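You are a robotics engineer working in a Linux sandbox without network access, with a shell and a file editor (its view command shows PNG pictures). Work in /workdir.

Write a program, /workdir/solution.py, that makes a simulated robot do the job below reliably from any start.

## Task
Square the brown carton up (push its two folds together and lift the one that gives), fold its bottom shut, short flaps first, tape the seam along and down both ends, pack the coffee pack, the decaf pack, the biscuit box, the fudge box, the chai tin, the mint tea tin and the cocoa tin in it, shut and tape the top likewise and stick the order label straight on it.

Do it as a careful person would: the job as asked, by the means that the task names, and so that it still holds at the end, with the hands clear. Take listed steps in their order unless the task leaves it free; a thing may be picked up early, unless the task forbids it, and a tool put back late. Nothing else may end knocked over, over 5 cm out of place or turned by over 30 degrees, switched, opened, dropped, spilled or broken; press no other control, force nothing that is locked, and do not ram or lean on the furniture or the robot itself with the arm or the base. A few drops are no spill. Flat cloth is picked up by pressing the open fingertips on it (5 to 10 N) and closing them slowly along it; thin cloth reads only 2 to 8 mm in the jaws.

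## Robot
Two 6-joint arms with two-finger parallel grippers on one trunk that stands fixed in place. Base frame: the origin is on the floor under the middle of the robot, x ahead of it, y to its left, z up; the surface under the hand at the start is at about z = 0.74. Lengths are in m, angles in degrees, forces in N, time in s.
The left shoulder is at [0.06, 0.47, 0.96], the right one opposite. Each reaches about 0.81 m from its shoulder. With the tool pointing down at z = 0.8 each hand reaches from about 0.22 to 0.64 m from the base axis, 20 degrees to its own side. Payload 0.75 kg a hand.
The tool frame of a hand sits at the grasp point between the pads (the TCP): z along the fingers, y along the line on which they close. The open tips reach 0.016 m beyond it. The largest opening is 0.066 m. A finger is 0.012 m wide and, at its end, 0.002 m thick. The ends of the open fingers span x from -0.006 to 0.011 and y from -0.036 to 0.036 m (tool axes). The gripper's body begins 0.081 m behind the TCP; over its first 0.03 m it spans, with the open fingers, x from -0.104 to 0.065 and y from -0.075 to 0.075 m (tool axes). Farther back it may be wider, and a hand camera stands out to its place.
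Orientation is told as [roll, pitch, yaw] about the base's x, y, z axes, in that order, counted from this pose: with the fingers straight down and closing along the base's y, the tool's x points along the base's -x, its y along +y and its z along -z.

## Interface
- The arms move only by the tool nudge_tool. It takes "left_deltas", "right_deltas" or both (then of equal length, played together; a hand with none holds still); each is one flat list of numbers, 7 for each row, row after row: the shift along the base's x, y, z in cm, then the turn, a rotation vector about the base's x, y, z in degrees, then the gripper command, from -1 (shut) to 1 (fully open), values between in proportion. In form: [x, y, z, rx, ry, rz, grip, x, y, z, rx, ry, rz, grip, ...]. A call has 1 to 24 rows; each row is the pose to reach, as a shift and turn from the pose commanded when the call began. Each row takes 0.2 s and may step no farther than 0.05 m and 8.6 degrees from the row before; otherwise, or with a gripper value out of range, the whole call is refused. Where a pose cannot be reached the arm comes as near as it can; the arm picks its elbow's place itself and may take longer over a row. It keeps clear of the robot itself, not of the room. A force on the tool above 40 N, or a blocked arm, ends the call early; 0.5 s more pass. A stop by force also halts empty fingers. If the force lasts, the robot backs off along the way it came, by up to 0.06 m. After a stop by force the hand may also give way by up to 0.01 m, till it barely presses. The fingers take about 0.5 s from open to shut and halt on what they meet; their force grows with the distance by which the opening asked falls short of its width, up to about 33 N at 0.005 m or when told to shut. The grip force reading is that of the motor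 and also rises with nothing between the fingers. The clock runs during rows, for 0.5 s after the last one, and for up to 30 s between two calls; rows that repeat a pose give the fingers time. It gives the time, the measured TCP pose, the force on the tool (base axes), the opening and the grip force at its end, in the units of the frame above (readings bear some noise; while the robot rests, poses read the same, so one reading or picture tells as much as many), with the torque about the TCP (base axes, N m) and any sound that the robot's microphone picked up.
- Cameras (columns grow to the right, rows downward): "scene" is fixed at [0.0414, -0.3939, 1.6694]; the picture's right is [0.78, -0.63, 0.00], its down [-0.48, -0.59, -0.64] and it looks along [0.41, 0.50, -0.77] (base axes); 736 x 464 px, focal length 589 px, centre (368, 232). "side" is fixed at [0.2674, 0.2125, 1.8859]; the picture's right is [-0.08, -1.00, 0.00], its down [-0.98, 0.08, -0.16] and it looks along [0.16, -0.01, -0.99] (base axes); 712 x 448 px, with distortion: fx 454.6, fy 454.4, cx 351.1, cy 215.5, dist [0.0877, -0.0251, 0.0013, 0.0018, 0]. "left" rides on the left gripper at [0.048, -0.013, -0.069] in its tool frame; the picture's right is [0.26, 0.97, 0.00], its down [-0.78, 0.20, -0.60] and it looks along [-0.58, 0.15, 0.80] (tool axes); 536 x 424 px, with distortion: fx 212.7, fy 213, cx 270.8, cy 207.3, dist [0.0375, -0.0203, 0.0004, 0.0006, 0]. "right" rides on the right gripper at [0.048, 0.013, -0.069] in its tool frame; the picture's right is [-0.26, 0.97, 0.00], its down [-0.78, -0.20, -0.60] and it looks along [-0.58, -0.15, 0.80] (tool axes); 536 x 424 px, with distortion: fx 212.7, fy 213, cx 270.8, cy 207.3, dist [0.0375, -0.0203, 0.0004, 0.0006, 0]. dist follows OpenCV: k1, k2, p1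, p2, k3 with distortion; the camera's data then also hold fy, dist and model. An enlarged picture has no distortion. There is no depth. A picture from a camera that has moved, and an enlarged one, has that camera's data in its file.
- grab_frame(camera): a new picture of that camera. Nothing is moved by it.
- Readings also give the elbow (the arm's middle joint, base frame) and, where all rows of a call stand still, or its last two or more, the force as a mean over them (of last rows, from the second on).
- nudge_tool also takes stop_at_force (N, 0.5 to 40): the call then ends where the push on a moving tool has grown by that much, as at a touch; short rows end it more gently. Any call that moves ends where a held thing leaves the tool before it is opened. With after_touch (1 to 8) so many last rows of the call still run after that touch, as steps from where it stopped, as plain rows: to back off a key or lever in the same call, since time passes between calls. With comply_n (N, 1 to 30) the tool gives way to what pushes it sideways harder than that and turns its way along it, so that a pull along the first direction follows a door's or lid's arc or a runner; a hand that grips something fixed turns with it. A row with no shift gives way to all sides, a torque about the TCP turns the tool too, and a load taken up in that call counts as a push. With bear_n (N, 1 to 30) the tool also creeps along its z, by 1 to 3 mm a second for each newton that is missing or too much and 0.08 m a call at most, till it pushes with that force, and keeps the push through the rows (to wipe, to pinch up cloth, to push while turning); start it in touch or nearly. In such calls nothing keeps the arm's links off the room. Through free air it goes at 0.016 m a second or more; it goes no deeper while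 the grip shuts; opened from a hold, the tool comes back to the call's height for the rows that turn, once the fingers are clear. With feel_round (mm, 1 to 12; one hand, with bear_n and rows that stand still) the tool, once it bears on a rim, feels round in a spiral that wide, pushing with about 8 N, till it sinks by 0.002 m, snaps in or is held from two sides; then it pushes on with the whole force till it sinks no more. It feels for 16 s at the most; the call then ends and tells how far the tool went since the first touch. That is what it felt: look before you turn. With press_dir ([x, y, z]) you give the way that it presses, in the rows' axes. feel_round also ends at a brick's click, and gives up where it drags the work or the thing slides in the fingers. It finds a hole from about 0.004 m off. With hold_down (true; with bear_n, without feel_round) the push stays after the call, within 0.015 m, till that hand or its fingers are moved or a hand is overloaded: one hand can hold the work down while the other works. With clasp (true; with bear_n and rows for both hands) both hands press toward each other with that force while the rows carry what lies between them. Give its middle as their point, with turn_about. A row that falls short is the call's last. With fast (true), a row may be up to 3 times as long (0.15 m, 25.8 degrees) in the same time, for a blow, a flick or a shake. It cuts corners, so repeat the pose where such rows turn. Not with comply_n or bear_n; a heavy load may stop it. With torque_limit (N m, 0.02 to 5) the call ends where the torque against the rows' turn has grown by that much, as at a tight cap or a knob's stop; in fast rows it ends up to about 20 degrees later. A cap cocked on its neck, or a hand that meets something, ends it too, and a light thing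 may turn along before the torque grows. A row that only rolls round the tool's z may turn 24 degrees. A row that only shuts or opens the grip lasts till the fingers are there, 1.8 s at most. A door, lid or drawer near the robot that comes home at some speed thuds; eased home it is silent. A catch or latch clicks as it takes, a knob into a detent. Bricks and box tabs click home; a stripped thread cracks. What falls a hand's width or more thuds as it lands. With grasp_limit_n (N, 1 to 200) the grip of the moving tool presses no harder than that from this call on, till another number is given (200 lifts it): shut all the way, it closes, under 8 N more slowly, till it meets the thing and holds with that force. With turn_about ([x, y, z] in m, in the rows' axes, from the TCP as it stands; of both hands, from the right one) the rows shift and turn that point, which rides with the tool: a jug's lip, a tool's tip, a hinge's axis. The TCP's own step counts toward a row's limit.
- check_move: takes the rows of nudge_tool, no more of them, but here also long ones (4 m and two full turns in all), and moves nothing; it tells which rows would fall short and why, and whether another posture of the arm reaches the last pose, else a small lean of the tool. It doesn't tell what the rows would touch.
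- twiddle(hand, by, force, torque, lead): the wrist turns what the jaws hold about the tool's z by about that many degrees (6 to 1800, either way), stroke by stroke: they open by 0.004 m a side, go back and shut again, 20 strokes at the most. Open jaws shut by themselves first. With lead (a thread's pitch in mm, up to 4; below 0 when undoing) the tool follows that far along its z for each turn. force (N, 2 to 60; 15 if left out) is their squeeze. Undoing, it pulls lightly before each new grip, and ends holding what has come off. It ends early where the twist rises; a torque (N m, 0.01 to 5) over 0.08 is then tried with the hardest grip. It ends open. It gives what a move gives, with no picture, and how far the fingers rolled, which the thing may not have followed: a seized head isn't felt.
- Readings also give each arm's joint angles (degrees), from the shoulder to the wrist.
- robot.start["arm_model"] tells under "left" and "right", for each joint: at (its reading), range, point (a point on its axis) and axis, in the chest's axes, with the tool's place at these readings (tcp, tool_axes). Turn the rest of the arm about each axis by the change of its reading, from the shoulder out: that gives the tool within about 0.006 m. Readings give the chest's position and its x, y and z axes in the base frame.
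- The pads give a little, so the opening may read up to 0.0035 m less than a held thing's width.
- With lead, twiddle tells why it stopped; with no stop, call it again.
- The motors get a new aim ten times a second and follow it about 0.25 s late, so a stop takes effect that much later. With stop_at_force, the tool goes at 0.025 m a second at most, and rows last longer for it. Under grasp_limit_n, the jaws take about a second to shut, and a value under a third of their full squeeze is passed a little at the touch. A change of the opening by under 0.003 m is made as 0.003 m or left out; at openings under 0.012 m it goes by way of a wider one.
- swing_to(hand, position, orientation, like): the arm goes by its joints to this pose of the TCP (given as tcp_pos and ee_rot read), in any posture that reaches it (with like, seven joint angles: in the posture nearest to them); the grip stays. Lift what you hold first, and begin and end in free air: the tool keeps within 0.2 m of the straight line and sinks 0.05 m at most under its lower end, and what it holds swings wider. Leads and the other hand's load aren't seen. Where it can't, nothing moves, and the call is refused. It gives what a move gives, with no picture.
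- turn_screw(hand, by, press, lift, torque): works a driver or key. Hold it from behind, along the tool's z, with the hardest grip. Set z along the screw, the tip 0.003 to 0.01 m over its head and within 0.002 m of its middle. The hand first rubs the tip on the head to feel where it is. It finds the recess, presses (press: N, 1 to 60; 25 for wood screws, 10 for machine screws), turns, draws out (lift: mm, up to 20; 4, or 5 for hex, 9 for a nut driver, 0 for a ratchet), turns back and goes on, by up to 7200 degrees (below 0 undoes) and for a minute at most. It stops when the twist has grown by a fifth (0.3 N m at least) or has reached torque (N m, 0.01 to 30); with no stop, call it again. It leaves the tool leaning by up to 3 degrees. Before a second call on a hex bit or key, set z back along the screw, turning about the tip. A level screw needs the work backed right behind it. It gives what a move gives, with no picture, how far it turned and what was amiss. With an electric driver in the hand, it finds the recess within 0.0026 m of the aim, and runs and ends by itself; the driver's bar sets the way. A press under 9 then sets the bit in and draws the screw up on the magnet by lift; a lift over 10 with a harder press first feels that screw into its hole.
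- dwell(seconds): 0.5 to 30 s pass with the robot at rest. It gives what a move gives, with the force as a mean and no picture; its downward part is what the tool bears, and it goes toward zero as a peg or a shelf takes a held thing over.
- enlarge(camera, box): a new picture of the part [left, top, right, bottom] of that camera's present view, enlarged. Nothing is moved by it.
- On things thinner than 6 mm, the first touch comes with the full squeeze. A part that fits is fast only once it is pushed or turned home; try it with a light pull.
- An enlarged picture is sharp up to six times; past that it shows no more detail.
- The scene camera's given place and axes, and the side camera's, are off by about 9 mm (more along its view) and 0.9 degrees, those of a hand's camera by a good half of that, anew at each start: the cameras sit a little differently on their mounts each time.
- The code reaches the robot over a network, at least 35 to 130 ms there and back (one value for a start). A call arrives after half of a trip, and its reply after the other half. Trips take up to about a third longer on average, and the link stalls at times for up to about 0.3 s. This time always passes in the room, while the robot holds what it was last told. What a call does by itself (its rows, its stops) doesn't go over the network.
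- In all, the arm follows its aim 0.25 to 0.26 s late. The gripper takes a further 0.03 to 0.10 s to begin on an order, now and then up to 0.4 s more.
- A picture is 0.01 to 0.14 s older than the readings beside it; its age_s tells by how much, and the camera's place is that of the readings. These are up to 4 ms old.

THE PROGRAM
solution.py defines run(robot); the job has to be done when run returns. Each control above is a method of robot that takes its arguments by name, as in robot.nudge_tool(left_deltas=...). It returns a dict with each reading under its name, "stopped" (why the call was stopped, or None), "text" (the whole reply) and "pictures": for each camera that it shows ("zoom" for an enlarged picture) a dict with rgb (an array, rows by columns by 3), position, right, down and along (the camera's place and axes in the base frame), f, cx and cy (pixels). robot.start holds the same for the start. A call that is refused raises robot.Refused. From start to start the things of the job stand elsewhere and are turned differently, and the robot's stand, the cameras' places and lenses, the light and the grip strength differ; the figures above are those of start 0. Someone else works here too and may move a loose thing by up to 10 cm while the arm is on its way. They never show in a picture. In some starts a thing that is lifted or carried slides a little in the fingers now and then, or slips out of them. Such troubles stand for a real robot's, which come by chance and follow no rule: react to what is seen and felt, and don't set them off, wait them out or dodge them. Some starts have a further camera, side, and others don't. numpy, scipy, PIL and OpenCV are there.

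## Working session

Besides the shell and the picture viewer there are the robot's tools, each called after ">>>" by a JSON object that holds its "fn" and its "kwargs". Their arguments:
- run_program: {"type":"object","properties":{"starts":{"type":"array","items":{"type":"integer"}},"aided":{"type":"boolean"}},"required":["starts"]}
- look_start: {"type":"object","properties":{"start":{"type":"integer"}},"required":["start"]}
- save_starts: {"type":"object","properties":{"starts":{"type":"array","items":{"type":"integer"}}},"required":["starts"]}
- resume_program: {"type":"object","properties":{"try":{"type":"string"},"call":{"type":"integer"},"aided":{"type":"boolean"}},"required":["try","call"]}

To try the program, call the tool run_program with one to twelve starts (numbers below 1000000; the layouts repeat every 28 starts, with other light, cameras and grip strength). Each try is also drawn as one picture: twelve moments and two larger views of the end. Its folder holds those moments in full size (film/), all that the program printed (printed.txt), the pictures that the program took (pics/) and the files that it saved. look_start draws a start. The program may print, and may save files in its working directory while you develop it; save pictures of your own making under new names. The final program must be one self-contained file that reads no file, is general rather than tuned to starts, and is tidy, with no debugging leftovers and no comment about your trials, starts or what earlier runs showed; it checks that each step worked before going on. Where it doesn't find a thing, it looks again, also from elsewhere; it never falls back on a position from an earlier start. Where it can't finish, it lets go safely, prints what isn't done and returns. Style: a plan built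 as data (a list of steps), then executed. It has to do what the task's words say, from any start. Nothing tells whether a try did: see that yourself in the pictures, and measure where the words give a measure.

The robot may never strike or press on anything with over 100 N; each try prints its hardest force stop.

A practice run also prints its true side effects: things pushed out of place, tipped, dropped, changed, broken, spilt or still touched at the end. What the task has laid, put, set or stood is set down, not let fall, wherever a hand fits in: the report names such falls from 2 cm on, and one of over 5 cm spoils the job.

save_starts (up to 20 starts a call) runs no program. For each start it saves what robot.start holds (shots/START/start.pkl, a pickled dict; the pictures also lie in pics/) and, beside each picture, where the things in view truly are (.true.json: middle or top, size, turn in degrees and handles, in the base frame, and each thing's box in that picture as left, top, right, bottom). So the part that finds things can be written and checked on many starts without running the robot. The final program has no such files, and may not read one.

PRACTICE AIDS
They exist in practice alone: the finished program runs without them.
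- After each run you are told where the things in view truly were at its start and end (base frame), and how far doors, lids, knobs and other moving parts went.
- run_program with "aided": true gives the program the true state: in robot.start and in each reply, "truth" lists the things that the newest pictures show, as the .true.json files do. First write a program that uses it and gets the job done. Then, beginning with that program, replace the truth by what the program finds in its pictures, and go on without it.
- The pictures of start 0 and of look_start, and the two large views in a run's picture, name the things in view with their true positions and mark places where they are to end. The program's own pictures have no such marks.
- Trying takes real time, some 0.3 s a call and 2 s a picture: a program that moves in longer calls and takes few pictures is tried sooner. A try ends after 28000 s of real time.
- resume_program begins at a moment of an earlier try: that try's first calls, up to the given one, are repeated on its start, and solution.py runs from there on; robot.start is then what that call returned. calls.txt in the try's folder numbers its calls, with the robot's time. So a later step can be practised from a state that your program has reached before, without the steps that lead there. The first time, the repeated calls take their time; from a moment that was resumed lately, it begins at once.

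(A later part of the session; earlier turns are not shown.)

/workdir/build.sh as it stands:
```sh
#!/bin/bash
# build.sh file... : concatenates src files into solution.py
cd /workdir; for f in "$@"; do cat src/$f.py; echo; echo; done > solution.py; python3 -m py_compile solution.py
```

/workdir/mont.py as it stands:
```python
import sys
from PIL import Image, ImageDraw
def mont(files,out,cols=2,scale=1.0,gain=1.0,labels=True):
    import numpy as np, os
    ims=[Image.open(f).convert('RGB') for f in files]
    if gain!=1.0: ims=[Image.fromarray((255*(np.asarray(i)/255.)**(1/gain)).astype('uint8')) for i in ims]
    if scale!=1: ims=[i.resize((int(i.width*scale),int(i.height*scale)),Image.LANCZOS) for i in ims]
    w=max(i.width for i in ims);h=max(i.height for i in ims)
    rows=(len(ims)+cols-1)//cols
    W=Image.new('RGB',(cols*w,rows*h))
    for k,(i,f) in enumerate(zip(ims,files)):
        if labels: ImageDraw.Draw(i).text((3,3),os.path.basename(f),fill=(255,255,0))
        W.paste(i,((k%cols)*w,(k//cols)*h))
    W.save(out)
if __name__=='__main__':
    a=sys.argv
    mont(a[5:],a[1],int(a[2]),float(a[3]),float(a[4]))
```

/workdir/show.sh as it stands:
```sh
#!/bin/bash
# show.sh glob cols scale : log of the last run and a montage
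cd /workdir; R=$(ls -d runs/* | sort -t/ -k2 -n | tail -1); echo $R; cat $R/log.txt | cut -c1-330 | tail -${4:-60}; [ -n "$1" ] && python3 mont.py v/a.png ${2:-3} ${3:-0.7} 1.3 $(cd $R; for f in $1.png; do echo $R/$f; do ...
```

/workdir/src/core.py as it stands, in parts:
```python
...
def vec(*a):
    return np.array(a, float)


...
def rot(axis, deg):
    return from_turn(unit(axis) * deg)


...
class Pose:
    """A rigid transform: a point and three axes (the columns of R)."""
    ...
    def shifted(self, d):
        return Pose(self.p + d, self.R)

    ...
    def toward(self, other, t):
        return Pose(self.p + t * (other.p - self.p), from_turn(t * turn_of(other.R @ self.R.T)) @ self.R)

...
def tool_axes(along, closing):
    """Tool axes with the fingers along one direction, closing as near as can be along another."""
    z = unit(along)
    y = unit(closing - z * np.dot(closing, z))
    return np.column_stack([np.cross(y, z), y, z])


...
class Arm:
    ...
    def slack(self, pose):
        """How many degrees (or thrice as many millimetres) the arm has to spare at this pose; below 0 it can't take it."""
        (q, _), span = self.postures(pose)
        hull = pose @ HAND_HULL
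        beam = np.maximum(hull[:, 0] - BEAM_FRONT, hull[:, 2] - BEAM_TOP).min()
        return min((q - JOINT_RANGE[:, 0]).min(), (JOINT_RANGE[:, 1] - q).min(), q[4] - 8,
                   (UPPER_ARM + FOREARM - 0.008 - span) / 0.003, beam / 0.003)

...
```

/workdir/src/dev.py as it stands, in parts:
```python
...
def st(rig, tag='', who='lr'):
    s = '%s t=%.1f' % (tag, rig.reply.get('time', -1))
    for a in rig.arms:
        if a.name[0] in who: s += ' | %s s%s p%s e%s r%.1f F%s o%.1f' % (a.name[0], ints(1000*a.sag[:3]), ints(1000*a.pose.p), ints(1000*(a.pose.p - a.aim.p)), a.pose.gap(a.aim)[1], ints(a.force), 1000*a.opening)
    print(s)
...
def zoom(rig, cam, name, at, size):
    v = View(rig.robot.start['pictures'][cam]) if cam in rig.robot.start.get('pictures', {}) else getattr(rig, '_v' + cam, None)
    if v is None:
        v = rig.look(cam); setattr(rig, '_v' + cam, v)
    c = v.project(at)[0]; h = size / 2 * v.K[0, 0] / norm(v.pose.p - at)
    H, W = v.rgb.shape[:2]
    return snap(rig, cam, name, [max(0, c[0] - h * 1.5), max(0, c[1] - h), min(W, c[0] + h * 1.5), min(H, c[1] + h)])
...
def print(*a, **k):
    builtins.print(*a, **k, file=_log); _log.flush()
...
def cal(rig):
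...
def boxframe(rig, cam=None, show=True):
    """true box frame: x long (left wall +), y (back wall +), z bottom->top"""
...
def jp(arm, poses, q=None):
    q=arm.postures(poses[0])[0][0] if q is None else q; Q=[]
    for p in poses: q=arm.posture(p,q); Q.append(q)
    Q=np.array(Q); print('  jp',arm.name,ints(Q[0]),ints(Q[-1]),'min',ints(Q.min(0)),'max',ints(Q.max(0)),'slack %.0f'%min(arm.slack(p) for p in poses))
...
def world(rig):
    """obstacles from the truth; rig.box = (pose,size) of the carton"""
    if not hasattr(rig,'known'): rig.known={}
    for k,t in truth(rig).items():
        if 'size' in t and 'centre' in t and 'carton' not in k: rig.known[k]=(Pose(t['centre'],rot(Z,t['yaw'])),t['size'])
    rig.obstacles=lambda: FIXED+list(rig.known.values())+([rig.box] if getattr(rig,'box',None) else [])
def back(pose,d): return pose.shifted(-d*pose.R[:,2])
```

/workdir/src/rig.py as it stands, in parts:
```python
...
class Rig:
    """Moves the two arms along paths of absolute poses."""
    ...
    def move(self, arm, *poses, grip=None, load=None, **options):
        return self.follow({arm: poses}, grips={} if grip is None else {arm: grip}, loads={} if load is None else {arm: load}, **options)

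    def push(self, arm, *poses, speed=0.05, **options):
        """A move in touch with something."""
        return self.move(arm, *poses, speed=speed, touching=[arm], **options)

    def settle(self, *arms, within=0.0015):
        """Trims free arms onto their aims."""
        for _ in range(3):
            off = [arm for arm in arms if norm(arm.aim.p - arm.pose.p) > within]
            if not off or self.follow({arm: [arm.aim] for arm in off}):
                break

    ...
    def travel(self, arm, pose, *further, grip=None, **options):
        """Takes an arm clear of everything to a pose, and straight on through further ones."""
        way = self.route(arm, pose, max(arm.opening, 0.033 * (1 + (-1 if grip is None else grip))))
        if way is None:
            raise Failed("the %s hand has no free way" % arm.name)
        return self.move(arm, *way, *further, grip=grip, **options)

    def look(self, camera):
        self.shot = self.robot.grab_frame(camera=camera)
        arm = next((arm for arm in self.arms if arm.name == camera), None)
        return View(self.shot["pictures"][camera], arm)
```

```bash
cd /workdir; cat src/dev.py src/exp_straddle.py src/exp.py
```

```text
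import time, json, pickle
from PIL import Image
np.set_printoptions(precision=4, suppress=True, linewidth=200)
def ints(v): return '(' + ','.join(str(int(round(x))) for x in v) + ')'
def st(rig, tag='', who='lr'):
    s = '%s t=%.1f' % (tag, rig.reply.get('time', -1))
    for a in rig.arms:
        if a.name[0] in who: s += ' | %s s%s p%s e%s r%.1f F%s o%.1f' % (a.name[0], ints(1000*a.sag[:3]), ints(1000*a.pose.p), ints(1000*(a.pose.p - a.aim.p)), a.pose.gap(a.aim)[1], ints(a.force), 1000*a.opening)
    print(s)
def truth(rig):
    return {t['name']: t for t in (rig.shot.get('truth') or [])}
def snap(rig, cam, name, box=None):
    r = rig.robot.enlarge(camera=cam, box=[int(b) for b in box]) if box is not None else rig.robot.grab_frame(camera=cam)
    rig.shot = r
    p = r['pictures']['zoom' if box is not None else cam]
    Image.fromarray(p['rgb']).save(name + '.png')
    pickle.dump(dict(pic=p, truth=r.get('truth'), arms={a.name: (a.pose.p, a.pose.R, a.joints, a.opening) for a in rig.arms}), open(name + '.pkl', 'wb'))
    return View(p)
def zoom(rig, cam, name, at, size):
    v = View(rig.robot.start['pictures'][cam]) if cam in rig.robot.start.get('pictures', {}) else getattr(rig, '_v' + cam, None)
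    if v is None:
        v = rig.look(cam); setattr(rig, '_v' + cam, v)
    c = v.project(at)[0]; h = size / 2 * v.K[0, 0] / norm(v.pose.p - at)
    H, W = v.rgb.shape[:2]
    return snap(rig, cam, name, [max(0, c[0] - h * 1.5), max(0, c[1] - h), min(W, c[0] + h * 1.5), min(H, c[1] + h)])
import builtins
_log = open('log.txt', 'w')
def print(*a, **k):
    builtins.print(*a, **k, file=_log); _log.flush()
def cal4(rig):
    rig.left.offsets=vec(-1.2,0.1,-0.2,2.6,1.3,-3.0); rig.right.offsets=vec(1.1,0.2,-0.2,-2.6,-0.8,4.6)
    for a in rig.arms: a.read(rig.reply); a.aim=a.pose
def parts(rig, cam=None):
    if cam: rig.look(cam)
    T=truth(rig); c=T.get('brown carton')
    f=lambda t:'%s y%d t%d'%(ints(1000*np.array(t['centre'])),t['yaw'],t['tilt'])
    print('    box', f(c) if c else None, ' '.join(sorted('%s=%d'%(k.replace('brown carton ','').replace(' bottom flap','B').replace(' top flap','T').replace(' wall','W'),round(t['now'])) for k,t in T.items() if 'now' in t)), *['gun '+f(t) for k,t in T.items() if 'gun' in k])
class Quit(Exception): pass
def run(robot):
    try: experiment(robot)
    except Quit: pass
_take = Rig.take
def _take2(self, reply):
    extra = [l for l in reply['text'].split('\n') if not l.startswith(('time:', 'left_', 'right_', 'chest')) and 'joints allow' not in l and 'stops so far' not in l]
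    if extra: print('  >> t=%.1f' % reply.get('time', -1), ' / '.join(extra)[:200])
    r=_take(self, reply)
    if r and not getattr(self,'lax',False):
        st(self,'STOP'); snap(self,'scene','a9'); ang(self,None); raise Quit()
    return r
Rig.take = _take2
def ang(rig, cam='right'):
    if cam: rig.look(cam)
    T=truth(rig); c=T.get('brown carton')
    print('    box', c and (c['centre'], c['yaw'], c['tilt']), ' '.join(sorted('%s=%.1f'%(k.replace('brown carton ','').replace(' bottom flap','B').replace(' top flap','T').replace(' wall','W'),t['now']) for k,t in T.items() if 'now' in t)))
def hz(rig, cam, name, at, half):
    v=rig.look(cam); c=v.project(at)[0]
    return snap(rig,cam,name,[max(0,c[0]-half*1.25),max(0,c[1]-half),min(536,c[0]+half*1.25),min(424,c[1]+half)])
def tip(p, d, closing):
    d = unit(d); return Pose(np.array(p) - 0.016 * d, tool_axes(d, closing))
def lean(tilt, toward):
    """finger direction: tilted from straight down toward a heading"""
    return heading(toward)*math.sin(math.radians(tilt))-Z*math.cos(math.radians(tilt))
def finger(p, d, closing, off):
    R=tool_axes(d, closing); return Pose(np.array(p)-R@vec(0.0025,off,0.016),R)
def frame(rig):
    t=truth(rig)['brown carton']; return Pose(vec(t['centre'][0],t['centre'][1],0.74),rot(Z,t['yaw']+90))
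def cal(rig):
    import glob
    key=np.array(rig.robot.start['pictures']['scene']['position']) if 'scene' in rig.robot.start.get('pictures',{}) and 'START' not in globals() else None
    for f in glob.glob('/workdir/cal/*.pkl'):
        d=pickle.load(open(f,'rb'))
        if (f.endswith('/%d.pkl'%START) if key is None else norm(key-d['key'])<1e-6):
            for a in rig.arms:
                c=d[a.name]; a.offsets,a.lens,a.grey,a.clear,a.tips=c['offsets'],Pose(c['lp'],from_turn(c['lr'])),c['grey'],c['clear'],c['tips']
                a.read(rig.reply); a.aim=a.pose
            return
    raise Exception('no cal')
_read = Arm.read; READS=[]
def _read2(self, reply):
    _read(self, reply)
    if hasattr(self,'sent'):
        READS.append((self.name,self.joints,self.told.p,self.told.R,self.sent.p,self.sent.R,self.force,self.torque,reply.get('stopped'))); pickle.dump(READS,open('reads.pkl','wb'))
Arm.read=_read2
def boxframe(rig, cam=None, show=True):
    """true box frame: x long (left wall +), y (back wall +), z bottom->top"""
    from scipy.optimize import least_squares
    if cam: rig.look(cam)
    T={k.replace('brown carton ',''):t for k,t in truth(rig).items() if 'pivot' in t}
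    phi=[t['now'] if k!='back wall' else 180-t['now'] for k,t in T.items() if 'wall' in k]
    def model(phi):
        c,s=math.cos(math.radians(phi)),math.sin(math.radians(phi)); u=vec(-c,s,0); n=vec(s,c,0); m={}
        for e,sg in (('bottom',-1),('top',1)):
            m['front %s flap'%e]=(-0.085*u+vec(0,-0.00175,0.051*sg),-sg*X); m['back %s flap'%e]=(0.085*u+vec(0,0.00175,0.051*sg),sg*X)
            m['right %s flap'%e]=(-0.12*X-0.00175*n+0.047*sg*Z,sg*u); m['left %s flap'%e]=(0.12*X+0.00175*n+0.047*sg*Z,-sg*u)
        m['right wall']=(-0.12*X-0.085*u,-Z); m['back wall']=(-0.12*X+0.085*u,-Z); m['left wall']=(0.12*X+0.085*u,-Z)
        return m
    def res(x):
        P=Pose(x[:3],from_turn(x[3:6])); m=model(x[6])
        return np.concatenate([np.r_[P@m[k][0]-t['pivot'],0.05*(P.R@m[k][1]-t['axis'])] for k,t in T.items()]+[[(x[6]-p)*0.01 for p in phi],[(x[6]-90)*1e-5]])
    if not T: print('    no box'); return None
    best=min((least_squares(res,np.r_[0.45,0,0.85,r,90]) for r in ([70,70,70],[0,0,0],[170,0,0],[0,170,0],[0,0,170],[120,120,0])),key=lambda r:r.cost)
    x=best.x; B=Pose(x[:3],from_turn(x[3:6])); rig.phi=x[6]
    if show: print('    B%s hd%.1f up%s phi%.1f res%.1f'%(ints(1000*B.p),math.degrees(math.atan2(B.R[1,0],B.R[0,0])),ints(100*B.R[:,2]),x[6],1000*np.abs(best.fun).max()),' '.join(sorted('%s=%d'%(k.replace(' bottom flap','B').replace(' top flap','T'),round(t['now'])) for k,t in T.items() if 'flap' in k)))
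    return B
def jp(arm, poses, q=None):
    q=arm.postures(poses[0])[0][0] if q is None else q; Q=[]
    for p in poses: q=arm.posture(p,q); Q.append(q)
    Q=np.array(Q); print('  jp',arm.name,ints(Q[0]),ints(Q[-1]),'min',ints(Q.min(0)),'max',ints(Q.max(0)),'slack %.0f'%min(arm.slack(p) for p in poses))
FIXED=[(Pose(vec(0.5,0,0.64)),(1.2,2.4,0.2)),(Pose(vec(0,0,0.7)),(0.30,1.2,0.28)),(Pose(vec(0.86,0.1,0.85)),(0.2,0.7,0.25))]
def world(rig):
    """obstacles from the truth; rig.box = (pose,size) of the carton"""
    if not hasattr(rig,'known'): rig.known={}
    for k,t in truth(rig).items():
        if 'size' in t and 'centre' in t and 'carton' not in k: rig.known[k]=(Pose(t['centre'],rot(Z,t['yaw'])),t['size'])
    rig.obstacles=lambda: FIXED+list(rig.known.values())+([rig.box] if getattr(rig,'box',None) else [])
def back(pose,d): return pose.shifted(-d*pose.R[:,2])
def straddle(F, phi, forward=15):
    c,s=math.cos(math.radians(phi)),math.sin(math.radians(phi))
    le=np.interp(phi,[10,90],[15,40]); g=0.066
    at=vec(0,-0.12-0.17*c,0.0045+0.17*s)
    Rm=rot(X,le)@tool_axes(rot(Y,-forward)@-Z,Y)
    return F@Pose(at-Rm@vec(0.0025,-g/2,0.016),Rm)
def across(F,phi):
    c,s=math.cos(math.radians(phi)),math.sin(math.radians(phi))
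    return F.R@unit(vec(0,0.24+0.17*c,-0.17*s))*np.interp(phi,[2,20,45,90,135],[16,14,10,6,5])
def experiment(robot):
    rig = Rig(robot); L, R = rig.arms; cal(rig); rig.shot=robot.start; world(rig)
    F=frame(rig); rig.box=(F@Pose(vec(0,-0.085,0.007)),(0.275,0.41,0.014)); Yf=F.R[:,1]
    A=lambda y,z: F@finger(vec(0,0.12+y,z),lean(28,-90),Y,0)
    C=lambda phi: straddle(F,phi).shifted(0.002*Z)
    print(np.round(A(0,0).R[:,0],2),np.round(C(0).R[:,0],2)); jp(L,[A(0,0)]); jp(R,[C(p) for p in range(2,136,10)])
    rig.travel(L,A(0.008,0.05),A(0.008,0.005),grip=-1); rig.travel(R,C(2).shifted(0.05*Z-0.01*Yf),C(2).shifted(-0.01*Yf)); rig.settle(L,R); st(rig,'pre')
    def fence(p):
        z=np.interp(p,[62,100],[0,0.065])
        return F0@finger(vec(0,0.124-z/math.tan(math.radians(p)),0.002+z),lean(np.interp(p,[62,100],[28,58]),-90),Y,0)
    F0=F
    rig.follow({L:[fence(2)],R:[C(2).shifted(0.003*Yf)]},loads={L:-4*Z},speed=0.03,touching=rig.arms); st(rig,'touch')
    F=F.shifted(0.003*Yf)
    def go(phis,left=True,**o):
        pr=lambda p: -np.interp(p,[80,100],[0,10])*Z
        paths={R:[C(p) for p in phis]}; loads={R:[across(F,p)+pr(p) for p in phis]}
        if left: paths[L]=[fence(p) for p in phis]; loads[L]=[-0.85*(across(F,p)@Yf)*Yf-np.interp(p,[55,62],[4,0])*Z for p in phis]
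        rig.follow(paths,loads=loads,touching=rig.arms,speed=0.07,**o); st(rig,str(phis[-1])); ang(rig,'scene')
    go([2]); go([10,20]); go([30,40,50]); go([55,62,70,80]); go([90,100]); zoom(rig,'scene','a0',F@vec(0,-0.05,0.08),0.45)
    rig.follow({L:[L.aim.shifted(0.02*Yf),L.aim.shifted(0.14*Yf+0.06*Z)]},touching=[L]); ang(rig,'scene')
    go([110,120,130,135],False); zoom(rig,'scene','a1',F@vec(0,-0.05,0.08),0.45)
    robot.dwell(seconds=6)
    rig.push(R,*[C(p) for p in (125,115,105,95,85)],load=[-7*Z,-6*Z,-4*Z,-2*Z,0*Z],speed=0.08); ang(rig,'scene')
    rig.move(R,back(R.aim,0.06)); ang(rig,'scene'); zoom(rig,'scene','a2',F@vec(0,-0.05,0.08),0.45)
START=4
def topframe(B):
    up=np.sign(B.R[2,2]); h=math.degrees(math.atan2(B.R[1,0],B.R[0,0]))
    return Pose(B.p+0.051*Z,rot(Z,h))
def experiment(robot):
    rig = Rig(robot); L, R = rig.arms; cal(rig); rig.look('scene'); world(rig)
    for _ in range(1):
        if not stand(rig): boxframe(rig,'scene'); return
    B=boxframe(rig,'scene'); rig.box=(B,(0.25,0.18,0.275)); zoom(rig,'scene','a1',B.p,0.5)
    T=topframe(B)
    def flap(s,th,r=0.055,out=0.004):
        c,n=math.cos(math.radians(th)),math.sin(math.radians(th)); le=math.radians(50-40*max(0,th)/130)
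        return T@finger(vec(s*0.12175,0,-0.004)+r*vec(-s*n,0,c)+out*vec(s*c,0,n),vec(-s*math.sin(le),0,-math.cos(le)),s*X*0+np.cross(Z,s*X),0)
    for a in rig.arms:
        print(np.round(flap(a.side,90).R[:,0],2)); jp(a,[flap(a.side,t) for t in range(0,131,10)])
        rig.travel(a,flap(a.side,0,out=0.035),flap(a.side,0,out=0.012),grip=-1)
    rig.settle(L,R)
    def fold(ths,**o): rig.follow({a:[flap(a.side,t) for t in ths] for a in rig.arms},speed=0.06,touching=rig.arms,**o); st(rig,str(ths[-1])); boxframe(rig,'scene')
    fold([0,10,20,30,40]); fold([50,60,70,80,90]); fold([100,110,120,130]); zoom(rig,'scene','a2',B.p,0.5)
    robot.dwell(seconds=7)
    fold([120,110,100,90,80])
    rig.follow({a:[a.aim.shifted(0.12*Z)] for a in rig.arms}); boxframe(rig,'scene'); zoom(rig,'scene','a3',B.p,0.5)
```

```bash
cd /workdir; cat src/exp_clasp.py; cat src/see.py src/calib.py
```

```text
def stand(rig,N=9,at=(0.004,-0.008),dip=28):
    L,R=rig.arms
    B=boxframe(rig,'scene'); rig.box=(B,(0.25,0.18,0.275)); world(rig)
    def hand(s,P,out=0):
        n=s*P.R[:,0]; d=unit(-n*math.cos(math.radians(dip))-Z*math.sin(math.radians(dip)))
        side=np.cross(Z,n); roll=rot(P.R[:,0],-45)@P.R[:,1]*-s
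        return finger(P@vec(s*(0.1255+out),*at),d,side*(roll@side)+np.cross(side,d)*np.sign(np.cross(side,d)[2])*roll[2],0)
    E=Pose(vec(0.42,-0.05,0.877),np.column_stack([Y,X,-Z]))
    P=lambda t: B.toward(E,t).shifted(Z*(0.03+0.04*math.sin(math.pi*t)**0.7-0.01*t))
    for a in rig.arms: jp(a,[hand(a.side,P(t)) for t in np.linspace(0,1,11)]); print(hand(a.side,B).R[:,0],hand(a.side,E).R[:,0])
    for arm in (R,L): rig.travel(arm,hand(arm.side,B,0.04),hand(arm.side,B,0.008),grip=-1)
    rig.settle(L,R)
    def carry(path,force,**o):
        return rig.follow({a:[hand(a.side,P) for P in path] for a in rig.arms},loads={a:[-a.side*force*P.R[:,0] for P in path] for a in rig.arms},touching=rig.arms,**o)
    gap=lambda: norm(L.pose@vec(0.0025,0,0.016)-R.pose@vec(0.0025,0,0.016))
    carry([B],0,speed=0.03); carry([B],N); st(rig,'clasp'); g=gap()
    carry([B.shifted(0.03*Z)],N,speed=0.1)
    for t in np.arange(1,9)/8:
        carry([P(t-1/16),P(t)],N,speed=0.1,spin=30)
        Bt=boxframe(rig,'scene',False); print(t,ints(1000*Bt.p),ints(1000*Bt.R[:,2]),ints(1000*P(t).R[:,2]),'%.1f'%rig.phi,'tips',*[ints(1000*(Bt.inv()@(a.pose@vec(0.0025,y,0.016)))) for a,y in ((L,0),(R,0))],ints(L.joints),ints(R.joints))
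        if gap()<g-0.007: return
    carry([E],N,speed=0.03); carry([E],0); rig.follow({a:[hand(a.side,E,0.05)] for a in rig.arms},speed=0.08)
    return True
# ---------------------------------------------------------------- pictures

TABLE = 0.74


class View:
    """A picture with the camera that took it."""

    def __init__(self, data, arm=None):
        self.rgb = np.ascontiguousarray(data["rgb"])
        R = np.column_stack([data["right"], data["down"], data["along"]])
        self.pose = self.told = Pose(data["position"], Rotation.from_matrix(R).as_matrix())
        self.K = np.array([[data["f"], 0, data["cx"]], [0, data.get("fy", data["f"]), data["cy"]], [0, 0, 1.0]])
        self.dist = np.array(data.get("dist", np.zeros(5)), float)
        self.size = np.array(self.rgb.shape[1::-1])
        self.clear = np.ones(self.rgb.shape[:2], bool)
        self.arm, self.masks = arm, {}
        if arm:
            self.joints = arm.joints
            self.in_hand = arm.told.inv() @ self.told
            self.tool = arm.chain(arm.joints)[2].inv() @ arm.told
            self.place()

    def place(self):
        """Puts a hand camera where the arm's calibration says it was."""
        arm = self.arm
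        self.pose = arm.chain(self.joints + arm.offsets)[2] @ self.tool @ arm.lens @ self.in_hand

    def grey(self):
        """Samples of the table's colour."""
        grid = np.array([[x, y, TABLE] for x in np.arange(0.3, 0.62, 0.01) for y in np.arange(-0.6, 0.6, 0.01)])
        rgb = self.at(self.rgb, self.project(grid[self.sees(grid)])).astype(float)
        return rgb[(rgb.min(1) > 0.75 * rgb.max(1)) & (rgb.max(1) > 45)]

    def balance(self, grey):
        """Scales the colours so that the table is 1 in each."""
        self.light = cv2.GaussianBlur((self.rgb / grey).astype(np.float32), (0, 0), 0.7)
        self.hsv = cv2.cvtColor(self.light, cv2.COLOR_RGB2HSV)

    def at(self, picture, pixels):
        px = np.clip(pixels.astype(int), 0, self.size - 1)
        return picture[px[:, 1], px[:, 0]]

    def sees(self, points, margin=2):
        c, px = self.pose.inv() @ points, self.project(points)
        ahead = c[:, 2] > 0.55 * np.hypot(c[:, 0], c[:, 1]) + 0.01
        return ahead & np.all((px > margin) & (px < self.size - margin), 1) & self.at(self.clear, px)

    def project(self, points):
        c = self.pose.inv() @ np.atleast_2d(points)
        depth = np.maximum(c[:, 2], 1e-3)
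        x, y = c[:, 0] / depth, c[:, 1] / depth
        k1, k2, p1, p2, k3 = self.dist
        r2 = np.minimum(x * x + y * y, 3.0)
        g = 1 + r2 * (k1 + r2 * (k2 + r2 * k3))
        u = x * g + 2 * p1 * x * y + p2 * (r2 + 2 * x * x)
        v = y * g + 2 * p2 * x * y + p1 * (r2 + 2 * y * y)
        return np.column_stack([u * self.K[0, 0] + self.K[0, 2], v * self.K[1, 1] + self.K[1, 2]])

    def sights(self, pixels):
        """The directions of pixels, in the camera's axes."""
        if not len(pixels):
            return np.zeros((0, 3))
        n = cv2.undistortPoints(np.asarray(pixels, float).reshape(-1, 1, 2), self.K, self.dist).reshape(-1, 2)
        return units(np.column_stack([n, np.ones(len(n))]))

    def on_level(self, pixels, z):
        d = self.sights(pixels) @ self.pose.R.T
        return self.pose.p + d * ((z - self.pose.p[2]) / np.minimum(d[:, 2], -1e-3))[:, None]


def units(v):
    return v / np.linalg.norm(v, axis=-1, keepdims=True)


class Colour:
    """A hue with the saturation and brightness (the table's is 1) that go with it."""

    def __init__(self, hue, spread, saturation, brightness=(0.15, 9.0), tint=None):
        self.hue, self.spread, self.saturation, self.brightness = hue, spread, saturation, brightness
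        rgb = cv2.cvtColor(np.float32([[[hue, 1, 1]]]), cv2.COLOR_HSV2RGB)[0, 0]
        self.tint = np.float32(unit(rgb - rgb.mean()) if tint is None else tint)

    def mask(self, view):
        if self not in view.masks:
            h, s, v = cv2.split(view.hsv)
            view.masks[self] = ((np.abs(wrap(h - self.hue)) <= self.spread) & (s >= self.saturation[0]) & (s <= self.saturation[1])
                                & (v >= self.brightness[0]) & (v <= self.brightness[1]))
        return view.masks[self]


CARD = Colour(32, 11, (0.24, 0.66))
TAPE = Colour(31, 10, (0.62, 1))
RED = Colour(3, 11, (0.5, 1))
BLACK = Colour(0, 180, (0, 0.4), (0, 0.55), tint=-np.ones(3) / 6)
WHITE = Colour(0, 180, (0, 0.25), (1.15, 9), tint=np.ones(3) / 6)

# ---------------------------------------------------------------- shapes


def block(size, at=(0, 0, 0), rounded=0.0):
    """The corners of a block that stands on the point given."""
    signs = np.array([[a, b, c] for a in (-1, 1) for b in (-1, 1) for c in (-1, 1)])
    cuts = 0.586 * rounded * (1 - np.eye(3)) if rounded else np.zeros((1, 3))
    return np.vstack([signs * (np.array(size) / 2 - cut) for cut in cuts]) + at + Z * size[2] / 2


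def drum(radius, height, at):
    return np.array([heading(a) * radius + Z * z for a in range(0, 360, 15) for z in (0, height)]) + at


def edges_of(points):
    """The edges of a convex body: for each, its two ends and the normals of its two faces."""
    hull = ConvexHull(points)
    normal = hull.equations[:, :3]
    return np.array([[*points[np.delete(corners, k)], normal[i], normal[j]]
                     for i, corners in enumerate(hull.simplices) for k, j in enumerate(hull.neighbors[i])
                     if i < j and normal[i] @ normal[j] < 0.999])


def border(a, b, face, outward):
    """The free edge of a thin sheet."""
    return [a, b, face, unit(0.05 * outward - face)]


class Thing:
    """A rigid thing of coloured parts, [(colour, edges), ...]; it is searched for by blocks, [(colour, size, foot), ...]."""

    def __init__(self, name, parts, blocks, period=180):
        self.name, self.parts, self.blocks, self.period = name, parts, blocks, period
        self.size, self.pose = vec(*blocks[0][1]), None

    def stand(self, x, y, yaw):
        self.pose = Pose(vec(x, y, TABLE), rot(Z, yaw))

    @property
    def yaw(self):
        return math.degrees(math.atan2(self.pose.R[1, 0], self.pose.R[0, 0]))

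    @property
    def place(self):
        return vec(*self.pose.p[:2], self.yaw)


def pack(name, size, colour, rounded=0.0):
    return Thing(name, [(colour, edges_of(block(size, rounded=rounded)))], [(colour, size, (0, 0, 0))])


def tin(name, colour):
    shape = np.vstack([block((0.0454, 0.0454, 0.001)), block((0.0474, 0.0474, 0.0001), (0, 0, 0.0357))])
    return Thing(name, [(colour, edges_of(shape))], [(colour, (0.048, 0.048, 0.036), (0, 0, 0))], 90)


def goods():
    return [pack("coffee pack", (0.095, 0.048, 0.034), BLACK, 0.006),
            pack("decaf pack", (0.095, 0.048, 0.034), Colour(223, 14, (0.42, 1)), 0.0065),
            pack("biscuit box", (0.1, 0.045, 0.03), Colour(43, 7, (0.62, 1))),
            pack("fudge box", (0.075, 0.045, 0.028), Colour(338, 12, (0.28, 0.8))),
            tin("chai tin", Colour(3, 11, (0.36, 1))),
            tin("mint tea tin", Colour(115, 30, (0.22, 1))),
            tin("cocoa tin", Colour(22, 7, (0.55, 1)))]


def flat_carton():
    """The flat carton about its middle: the flaps' edges lie along y, the folds along x."""
    edges = [border(vec(0.137 * s, -0.202, 0.0138), vec(0.137 * s, 0.032, 0.0138), Z, s * X) for s in (-1, 1)]
    for y, low, high in ((-0.204, 0.006, 0.0138), (0.203, 0.0005, 0.008)):
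        edges += [[vec(-0.045, y, z), vec(0.045, y, z), face, Y * np.sign(y)] for z, face in ((low, -Z), (high, Z))]
        edges += [[vec(0.055 * s, y - 0.001 * np.sign(y), z), vec(0.128 * s, y - 0.001 * np.sign(y), z), face, Y * np.sign(y)]
                  for s in (-1, 1) for z, face in ((low, -Z), (high, Z))]
    return Thing("flat carton", [(CARD, np.array(edges))], [(CARD, (0.272, 0.407, 0.004), (0, 0, 0.006))])


def tape_gun():
    """The gun lying on its side, about the middle of its outline: x runs from the handle to the roller."""
    handle, roll = (RED, (0.1305, 0.022, 0.03), (-0.08825, -0.017, 0.014)), (0.036, 0.0085, 0.005)
    return Thing("tape gun", [(RED, edges_of(block(*handle[1:], 0.006))), (TAPE, edges_of(drum(0.054, 0.048, roll)))],
                 [handle, (RED, (0.06, 0.06, 0.002), (*roll[:2], 0.052))], 360)


def order_label():
    size, foot = (0.114, 0.076, 0.0002), (0, 0, 0.075)
    return Thing("order label", [(WHITE, edges_of(block(size, foot)))], [(WHITE, size, foot)])


# ---------------------------------------------------------------- fitting


def solve(misses, x, sigma, soft, rounds=4, likely=None):
    """Makes the misses small, paying little heed to those well over `soft`; x keeps within about sigma of what is likely."""
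    likely, x = x if likely is None else likely, np.array(x, float)
    for _ in range(rounds):
        r = misses(x)
        J = np.column_stack([(misses(x + 1e-3 * step) - r) / 1e-3 for step in np.diag(sigma)])
        weight = 0.25 / (soft ** 2 + r ** 2)
        step = np.linalg.solve(J.T @ (J * weight[:, None]) + np.eye(len(x)), -J.T @ (weight * r) - (x - likely) / sigma)
        x += step * sigma
        if np.abs(step).max() < 0.003:
            break
    return x, misses(x)


def trace(view, thing, reach):
    """Finds a thing's outline within so many pixels of where it should be: rows of (sight, edge's start, edge's end)."""
    found = [np.zeros((0, 3, 3))]
    eye = thing.pose.inv() @ view.pose.p
    for colour, edges in thing.parts:
        a, b, one, other = edges.transpose(1, 0, 2)
        rim = np.sum(one * (eye - a), 1) * np.sum(other * (eye - a), 1) < 0
        a, b, out = a[rim], b[rim], (one + other)[rim]
        across = units(np.cross(a - eye, b - eye))
        flip = (np.sum(across * out, 1) < 0)[:, None]
        a, b, across = np.where(flip, b, a), np.where(flip, a, b), np.where(flip, -across, across)
        length = view.K[0, 0] * np.linalg.norm(units(a - eye) - units(b - eye), axis=1)
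        count = np.where(length < 3, 0, np.ceil(np.sqrt(length / 2))).astype(int)
        if not count.sum():
            continue
        which = np.repeat(np.arange(len(a)), count)
        points = a[which] + (b - a)[which] * np.concatenate([(np.arange(n) + 1) / (n + 1) for n in count])[:, None]
        px = view.project(thing.pose @ points)
        normal = units(view.project(thing.pose @ (points + 1e-4 * across[which])) - px + 1e-9)
        steps = np.arange(-reach - 3, reach + 3.1, 0.5)
        line = np.float32(px[:, None] + steps[:, None] * normal[:, None] - 0.5)
        tint = cv2.remap(view.light, line[..., 0], line[..., 1], cv2.INTER_LINEAR) @ colour.tint
        fall = np.minimum(tint[:, 3:-9], tint[:, 1:-11] + 0.05) - np.maximum(tint[:, 9:-3], tint[:, 12:])
        best, rows = 6 + np.argmax(fall * (1 - 0.2 * np.abs(steps[6:-6]) / reach), 1), np.arange(len(px))
        near = tint[rows[:, None], best[:, None] + np.arange(-4, 5)]
        slope = np.maximum(-np.diff(near, axis=1), 0) ** 2 + 1e-12
        px = px + normal * (steps[best] + slope @ np.arange(-1.75, 1.8, 0.5) / slope.sum(1))[:, None]
        own = colour.mask(view)
        ok = (view.sees(thing.pose @ points, 5) & (fall[rows, best - 6] > 0.045) & view.at(view.clear, px + 3 * normal)
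              & (view.at(own, px - 1.5 * normal) | view.at(own, px - 2.5 * normal)))
        if colour is not BLACK:
            ok &= view.at(view.hsv[..., 2], px + 3 * normal) > 0.25
        found.append(np.stack([view.sights(px[ok]), a[which][ok], b[which][ok]], 1))
    return np.concatenate(found)


def off_edge(view, thing, traced):
    """By how many pixels traced points lie outside the thing's edges."""
    eye = thing.pose.inv() @ view.pose
    across = units(np.cross(traced[:, 1] - eye.p, traced[:, 2] - eye.p))
    return view.K[0, 0] * np.sum(across * (traced[:, 0] @ eye.R.T), 1)


def paint(views, colour, heights, cells):
    """For places on the table: 1 where the views agree on a body of this colour between two heights, -1 where on none."""
    votes, weights = 0.0, 0.1
    for view in views:
        mask = cv2.morphologyEx(colour.mask(view).astype(np.uint8), cv2.MORPH_CLOSE, np.ones((5, 5))) > 0
        levels = [np.column_stack([cells, np.full(len(cells), TABLE + z)]) for z in heights]
        seen = np.array([view.sees(points) for points in levels])
        filled = np.all(~seen | [view.at(mask, view.project(points)) for points in levels], 0)
        steep = np.maximum(units(view.pose.p - levels[0])[:, 2], 0) ** 2
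        weight = steep * np.where(filled, seen.mean(0), 1.0)
        votes, weights = votes + weight * (2.0 * filled - 1), weights + weight
    return votes / weights


def search(views, thing, area, avoid=(), cell=0.004):
    """The likeliest place (x, y, yaw) of a thing within an area (two corners), and how well it fits, from 0 to 1."""
    reach = max(norm(np.abs(foot[:2]) + np.array(size[:2]) / 2) for _, size, foot in thing.blocks) + 0.015
    half = math.ceil(reach / cell)
    xs, ys = (np.arange(low - half * cell, high + half * cell, cell) for low, high in zip(*area))
    cells = np.stack(np.meshgrid(xs, ys, indexing="ij"), -1)
    maps = [np.float32(paint(views, colour, (foot[2] + 0.25 * size[2], foot[2] + size[2]), cells.reshape(-1, 2))).reshape(cells.shape[:2])
            for colour, size, foot in thing.blocks]
    free = np.ones(cells.shape[:2], bool)
    for at, radius in avoid:
        free &= np.linalg.norm(cells - at[:2], axis=-1) > radius
    local = np.stack(np.meshgrid(*[np.arange(-half, half + 1) * cell] * 2, indexing="ij"), -1)
    best = (None, -1.0)
    for yaw in np.arange(-thing.period / 2, thing.period / 2, min(15.0, 0.6 / reach)):
        fit = 0.0
        for (_, size, foot), painted in zip(thing.blocks, maps):
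            beyond = (np.abs(local @ rot(Z, yaw)[:2, :2] - foot[:2]) - np.array(size[:2]) / 2).max(-1)
            core, ring = (beyond < 0) & (beyond > -0.03), (beyond > 0.002) & (beyond < 0.012)
            fit = fit + cv2.filter2D(painted, -1, np.float32(core / core.sum() - ring / ring.sum()), borderType=cv2.BORDER_CONSTANT)
        fit = np.where(free, fit / 2 / len(maps), -1)[half:-half, half:-half]
        i, j = np.unravel_index(np.argmax(fit), fit.shape)
        if fit[i, j] > best[1]:
            best = (vec(*cells[i + half, j + half], yaw), float(fit[i, j]))
    return best
# ---------------------------------------------------------------- calibration

BENCH = ((0.2, -0.7), (0.8, 0.8))  # the part of the table that the arms can work on
FINGERTIPS = np.array([[0.0085, -0.0328, 0.016], [0.0085, 0.0328, 0.016]])
ARM_SIGMA = np.r_[np.full(6, 3.0), np.full(3, 0.005), np.full(3, 0.4)]


def around(at, radius):
    return (at[0] - radius, at[1] - radius), (at[0] + radius, at[1] + radius)


def study_hand(arm, views):
    """Learns a hand camera's colour balance and where it sees the open fingers."""
    arm.grey = np.median(np.vstack([view.grey() for view in views]), 0)
    bright = np.sort([view.rgb.max(2) for view in views], 0)[-2] / arm.grey.mean()
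    dark = cv2.resize(np.float32(bright), None, fx=4, fy=4, interpolation=cv2.INTER_CUBIC) < 0.65
    outlines = sorted(cv2.findContours(np.uint8(dark), cv2.RETR_EXTERNAL, cv2.CHAIN_APPROX_NONE)[0], key=len)[-2:]
    outlines = sorted(((c[:, 0] + 0.5) / 4 for c in outlines), key=lambda c: c[:, 0].mean())
    arm.tips = views[0].sights([c[np.argmax(c @ vec(0.55 * inward + 0.25 * arm.side, -1))] for c, inward in zip(outlines, (1, -1))])
    arm.clear = cv2.dilate(np.uint8(cv2.GaussianBlur(bright, (3, 3), 0) < 0.55), np.ones((3, 3))) == 0
    for view in views:
        view.balance(arm.grey)
        view.clear = arm.clear


def tip_misses(view):
    seen = (view.arm.lens @ view.in_hand).inv() @ FINGERTIPS
    return view.K[0, 0] * (seen[:, :2] / seen[:, 2:] - view.arm.tips[:, :2] / view.arm.tips[:, 2:]).ravel()


def adjust(arms, views, things, misses, soft, tips=0.7):
    """Fits both arms' joint offsets, their cameras' seats and the things' places to what was seen."""
    own = [next(view for view in views if view.arm is arm) for arm in arms]

    def all_misses(x):
        for arm, numbers in zip(arms, x[:24].reshape(2, 12)):
            arm.offsets, arm.lens = numbers[:6], Pose(numbers[6:9], from_turn(numbers[9:]))
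        for view in views:
            view.place()
        for thing, place in zip(things, x[24:].reshape(-1, 3)):
            thing.stand(*place)
        return np.concatenate([misses()] + [tip_misses(view) * soft / tips for view in own] * 4)

    x = np.concatenate([np.r_[arm.offsets, arm.lens.p, turn_of(arm.lens.R)] for arm in arms] + [thing.place for thing in things])
    sigma = np.r_[ARM_SIGMA, ARM_SIGMA, np.tile([0.05, 0.05, 10], len(things))]
    return solve(all_misses, x, sigma, soft, likely=np.r_[np.zeros(24), x[24:]])[1]


def keep_clear_of(things):
    """Circles on the table that the things fill."""
    return [(thing.pose @ vec(*foot), max(size[:2]) / 2 + 0.03) for thing in things for _, size, foot in thing.blocks]


def spot(views, thing, avoid):
    """Where most single views find a thing, with each view's own finding; nothing if none does."""
    finds = [(view, *search([view], thing, BENCH, avoid, 0.008)) for view in views]
    finds = [find for find in finds if find[2] > 0.45]
    if not finds:
        return []
    near = lambda find: [other for other in finds if norm(other[1][:2] - find[1][:2]) < 0.08]
    finds = near(max(finds, key=lambda find: sum(fit - 0.4 for _, _, fit in near(find)) + find[2]))
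    thing.stand(*max(finds, key=lambda find: find[2])[1])
    return finds


def calibrate(arms, views, gun, carton, items):
    """Finds the things and the arms' errors together; gives the things that it found."""
    sightings = {gun: spot(views, gun, [])}
    taken = keep_clear_of([gun] if gun.pose else [])
    sightings.update({thing: spot(views, thing, taken) for thing in [carton] + items if thing.blocks[0][0] is not BLACK})
    middle = lambda thing: vec(0, 0, thing.blocks[0][2][2] + thing.size[2] / 2)
    marks = [(view, thing, view.project(vec(*place[:2], TABLE) + middle(thing))[0])
             for thing, finds in sightings.items() for view, place, _ in finds]
    things = [thing for thing, finds in sightings.items() if finds]
    for soft in (10, 3):
        adjust(arms, views, things, lambda: np.concatenate([v.project(t.pose @ middle(t))[0] - px for v, t, px in marks]), soft)
    for thing in things:
        thing.stand(*search(views, thing, around(thing.place, 0.04))[0])
    for reach, soft in ((9, 3.0), (5, 1.2), (3, 0.6)):
        traces = [(view, thing, trace(view, thing, reach)) for view in views for thing in things]
        traces = [t for t in traces if len(t[2]) > 2]
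        misses = adjust(arms, views, things, lambda: np.concatenate([off_edge(*t) for t in traces]), soft)
    return misses
```

View /workdir/start0/pics/000_scene.png

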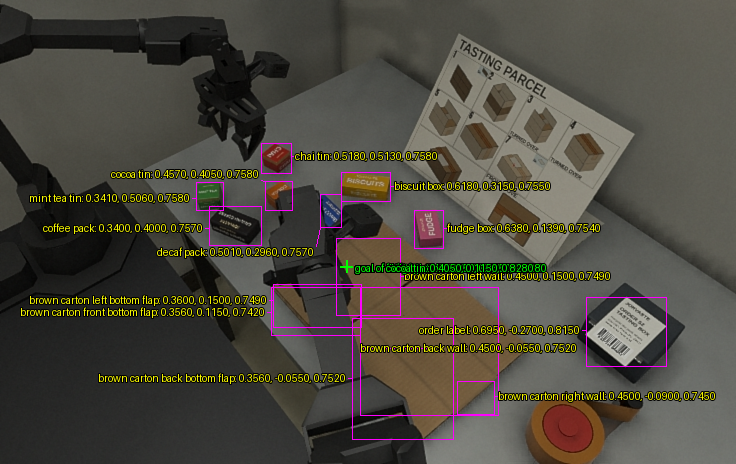

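```bash
cd /workdir; cat > src/exp.py <<'EOF'
START=4
def experiment(robot):
    rig = Rig(robot); L, R = rig.arms; cal(rig); rig.look('scene'); world(rig)
    B=boxframe(rig,'scene'); rig.box=(B,(0.25,0.18,0.275))
    def hand(P,th=0,out=0,skew=25):
        # back bottom flap, bent outward by th
        H=P@Pose(vec(0,0.08675,-0.051),rot(X,th))
        d=vec(math.sin(math.radians(skew)),0,math.cos(math.radians(skew)))
        return H@Pose(vec(0,0,-0.086+0.012)-out*d,tool_axes(d,Y*SG))
    E=Pose(vec(0.42,-0.05,0.877),np.column_stack([Y,X,-Z]))
    P=lambda t: B.toward(E,t).shifted(Z*(0.05*math.sin(math.pi*t)**0.7))
    for SG in (1,-1):
        jp(R,[hand(P(t)) for t in np.linspace(0,1,11)]); print(hand(B).R[:,0],hand(E).R[:,0])
    SG=min((1,-1),key=lambda s:0)
    best=[]
    for SG in (1,-1): best.append((min(R.slack(hand(P(t))) for t in np.linspace(0,1,11)),SG))
    SG=max(best)[1]
    rig.travel(R,hand(B,0,0.07),hand(B,0,0.04),grip=0.3); rig.settle(R)
    rig.move(R,hand(B),speed=0.08); st(rig,'in','r'); rig.push(R,R.aim,grip=-1,hold=3); st(rig,'pinched','r'); boxframe(rig,'scene')
    zoom(rig,'scene','a0',B.p,0.5)
    for t in np.arange(1,5)/4:
        rig.push(R,*[hand(P(u)) for u in (t-0.1875,t-0.125,t-0.0625,t)],speed=0.12,spin=30); st(rig,str(t),'r'); boxframe(rig,'scene')
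        zoom(rig,'scene','a%d'%(4*t),B.p+0.08*Z,0.55)
    rig.push(R,R.aim,grip=0.3,hold=2); rig.move(R,back(R.aim,0.06)); boxframe(rig,'scene'); zoom(rig,'scene','a5',B.p+0.08*Z,0.55)
EOF
./build.sh core see calib rig dev exp
```

```text
(no output)
```

>>> {"fn": "resume_program", "kwargs": {"try": "049_start4", "call": 27, "aided": true}}

```text
start 4: the program ran to its end; ended at 59 s after 16 calls; force stops 0; side effects: tp carton back bottom is still touched; picture: runs/059_start4/film.png
truly, at the start (base frame, m): brown carton middle [0.4, -0.085, 0.742], turned -90.0 degrees; coffee pack middle [0.304, 0.172, 0.757], turned -114.0 degrees; brown carton inside top [0.355, -0.085, 0.828], turned -90.0 degrees; decaf pack middle [0.42, 0.333, 0.757], turned 74.0 degrees; biscuit box middle [0.461, 0.151, 0.755], turned 24.0 degrees; fudge box middle [0.603, -0.041, 0.754], turned -148.0 degrees; chai tin middle [0.575, 0.096, 0.758], turned 164.0 degrees; mint tea tin middle [0.5, 0.245, 0.758], turned 106.0 degrees; cocoa tin middle [0.618, 0.211, 0.758], turned 14.0 degrees; order label middle [0.645, -0.47, 0.815], turned -90.0 degrees; brown carton left bottom flap middle [0.31, -0.05, 0.749], turned to 0.0 degrees (shut 90.0, open 0.0); brown carton front bottom flap middle [0.306, -0.085, 0.742], turned to 0.0 degrees (shut 90.0, open 0.0); brown carton left wall middle [0.4, -0.05, 0.749], turned to 2.0 degrees (shut 90.0, open 0.0); brown carton back bottom flap middle [0.306, -0.255, 0.752], turned to 0.0 degrees (shut 90.0, open 0.0); brown carton back wall middle [0.4, -0.255, 0.752], turned to 178.0 degrees (shut 90.0, open 0.0); brown carton left top flap middle [0.49, -0.05, 0.749], turned to 0.0 degrees (shut 90.0, open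 0.0)
truly, at the end (base frame, m): brown carton middle [0.365, -0.079, 0.813], turned -91.0 degrees; coffee pack middle [0.304, 0.172, 0.757], turned -114.0 degrees; brown carton inside top [0.375, -0.079, 0.91], turned -91.0 degrees; decaf pack middle [0.42, 0.333, 0.757], turned 74.0 degrees; biscuit box middle [0.461, 0.151, 0.755], turned 24.0 degrees; fudge box middle [0.603, -0.041, 0.754], turned -148.0 degrees; chai tin middle [0.575, 0.096, 0.758], turned 164.0 degrees; mint tea tin middle [0.5, 0.245, 0.758], turned 106.0 degrees; cocoa tin middle [0.618, 0.211, 0.758], turned 14.0 degrees; order label middle [0.645, -0.47, 0.815], turned -90.0 degrees; brown carton back bottom flap middle [0.382, -0.078, 1.012], turned to -3.3 degrees (shut 90.0, open 0.0); brown carton back wall middle [0.459, -0.08, 0.959], turned to 89.7 degrees (shut 90.0, open 0.0); brown carton left bottom flap middle [0.339, 0.044, 0.935], turned to -0.0 degrees (shut 90.0, open 0.0); brown carton right bottom flap middle [0.334, -0.2, 0.935], turned to 0.0 degrees (shut 90.0, open 0.0); brown carton left wall middle [0.415, 0.042, 0.886], turned to 90.3 degrees (shut 90.0, open 0.0); brown carton front bottom flap middle [0.286, -0.077, 0.865], turned to 0.0 degrees (shut 90.0, open 0.0)
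truly, parts that move: brown carton left bottom flap turns from 90 (shut) to 0 (open) degrees: 0 at the start, 0 to 0 on the way, -0 at the end; brown carton front bottom flap turns from 90 (shut) to 0 (open) degrees: 0 at the start, 0 to 0 on the way, 0 at the end; brown carton left wall turns from 90 (shut) to 0 (open) degrees: 2 at the start, 2 to 92 on the way, 90.3 at the end; brown carton back bottom flap turns from 90 (shut) to 0 (open) degrees: 0 at the start, -3.3 to 2.5 on the way, -3.3 at the end; brown carton back wall turns from 90 (shut) to 0 (open) degrees: 178 at the start, 88 to 178 on the way, 89.7 at the end; brown carton left top flap turns from 90 (shut) to 0 (open) degrees: 0 at the start, 0 to 0 on the way, -0 at the end; brown carton right wall turns from 90 (shut) to 0 (open) degrees: 91.9 at the start, 91.9 to 92 on the way, 92 at the end; brown carton right bottom flap turns from 90 (shut) to 0 (open) degrees: 0 at the start, 0 to 0 on the way, 0 at the end
```

```bash
cd /workdir; ./show.sh 'a?' 3 0.6
```

```text
runs/059_start4
    B(399,-101,829) hd89.6 up(100,-1,0) phi91.9 res0.6 backB=0 backT=0 rightB=0 rightT=0
  jp right (83,28,134,-117,81,-109) (36,50,25,22,90,127) min (36,1,25,-117,33,-175) max (83,50,134,22,90,158) slack -1
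[-0.417   0.9089 -0.0004] [0.     0.9063 0.4226]
  jp right (83,28,134,-117,81,71) (36,50,25,22,90,-53) min (36,1,25,-117,33,-55) max (83,50,134,22,90,71) slack -1
[ 0.417  -0.9089  0.0004] [ 0.     -0.9063 -0.4226]
in t=52.8 | r s(-1,2,-1) p(275,-99,914) e(1,1,-1) r0.2 F(-1,-4,3) o43.0
pinched t=54.2 | r s(-1,2,-1) p(275,-98,914) e(1,2,-1) r0.4 F(-1,-2,4) o2.6
    B(399,-100,829) hd89.6 up(100,-1,0) phi92.0 res0.7 backB=2 frontB=0 leftB=0 rightB=0
0.25 t=56.9 | r s(-1,2,-1) p(321,-86,1003) e(0,1,-5) r0.8 F(1,1,-5) o2.5
    B(404,-89,873) hd88.8 up(93,-2,-37) phi90.6 res0.5 backB=-1 frontB=0 leftB=0 rightB=0
  >> t=58.6 right hand out of reach, approached as far as the arm can: row 3 (row 3: joint 6 at its end (1 is at the shoulder); short by 0.009 m and 4.0 degrees)
STOP t=58.6 | l s(0,0,0) p(404,201,880) e(0,0,0) r0.0 F(1,-1,-3) o0.0 | r s(-1,2,-1) p(358,-79,1032) e(0,0,0) r0.0 F(-1,-1,-2) o2.5
    box ([0.365, -0.079, 0.813], -91.0, 33) backB=-3.3 backW=89.7 frontB=0.0 leftB=-0.0 leftW=90.3 rightB=0.0
```

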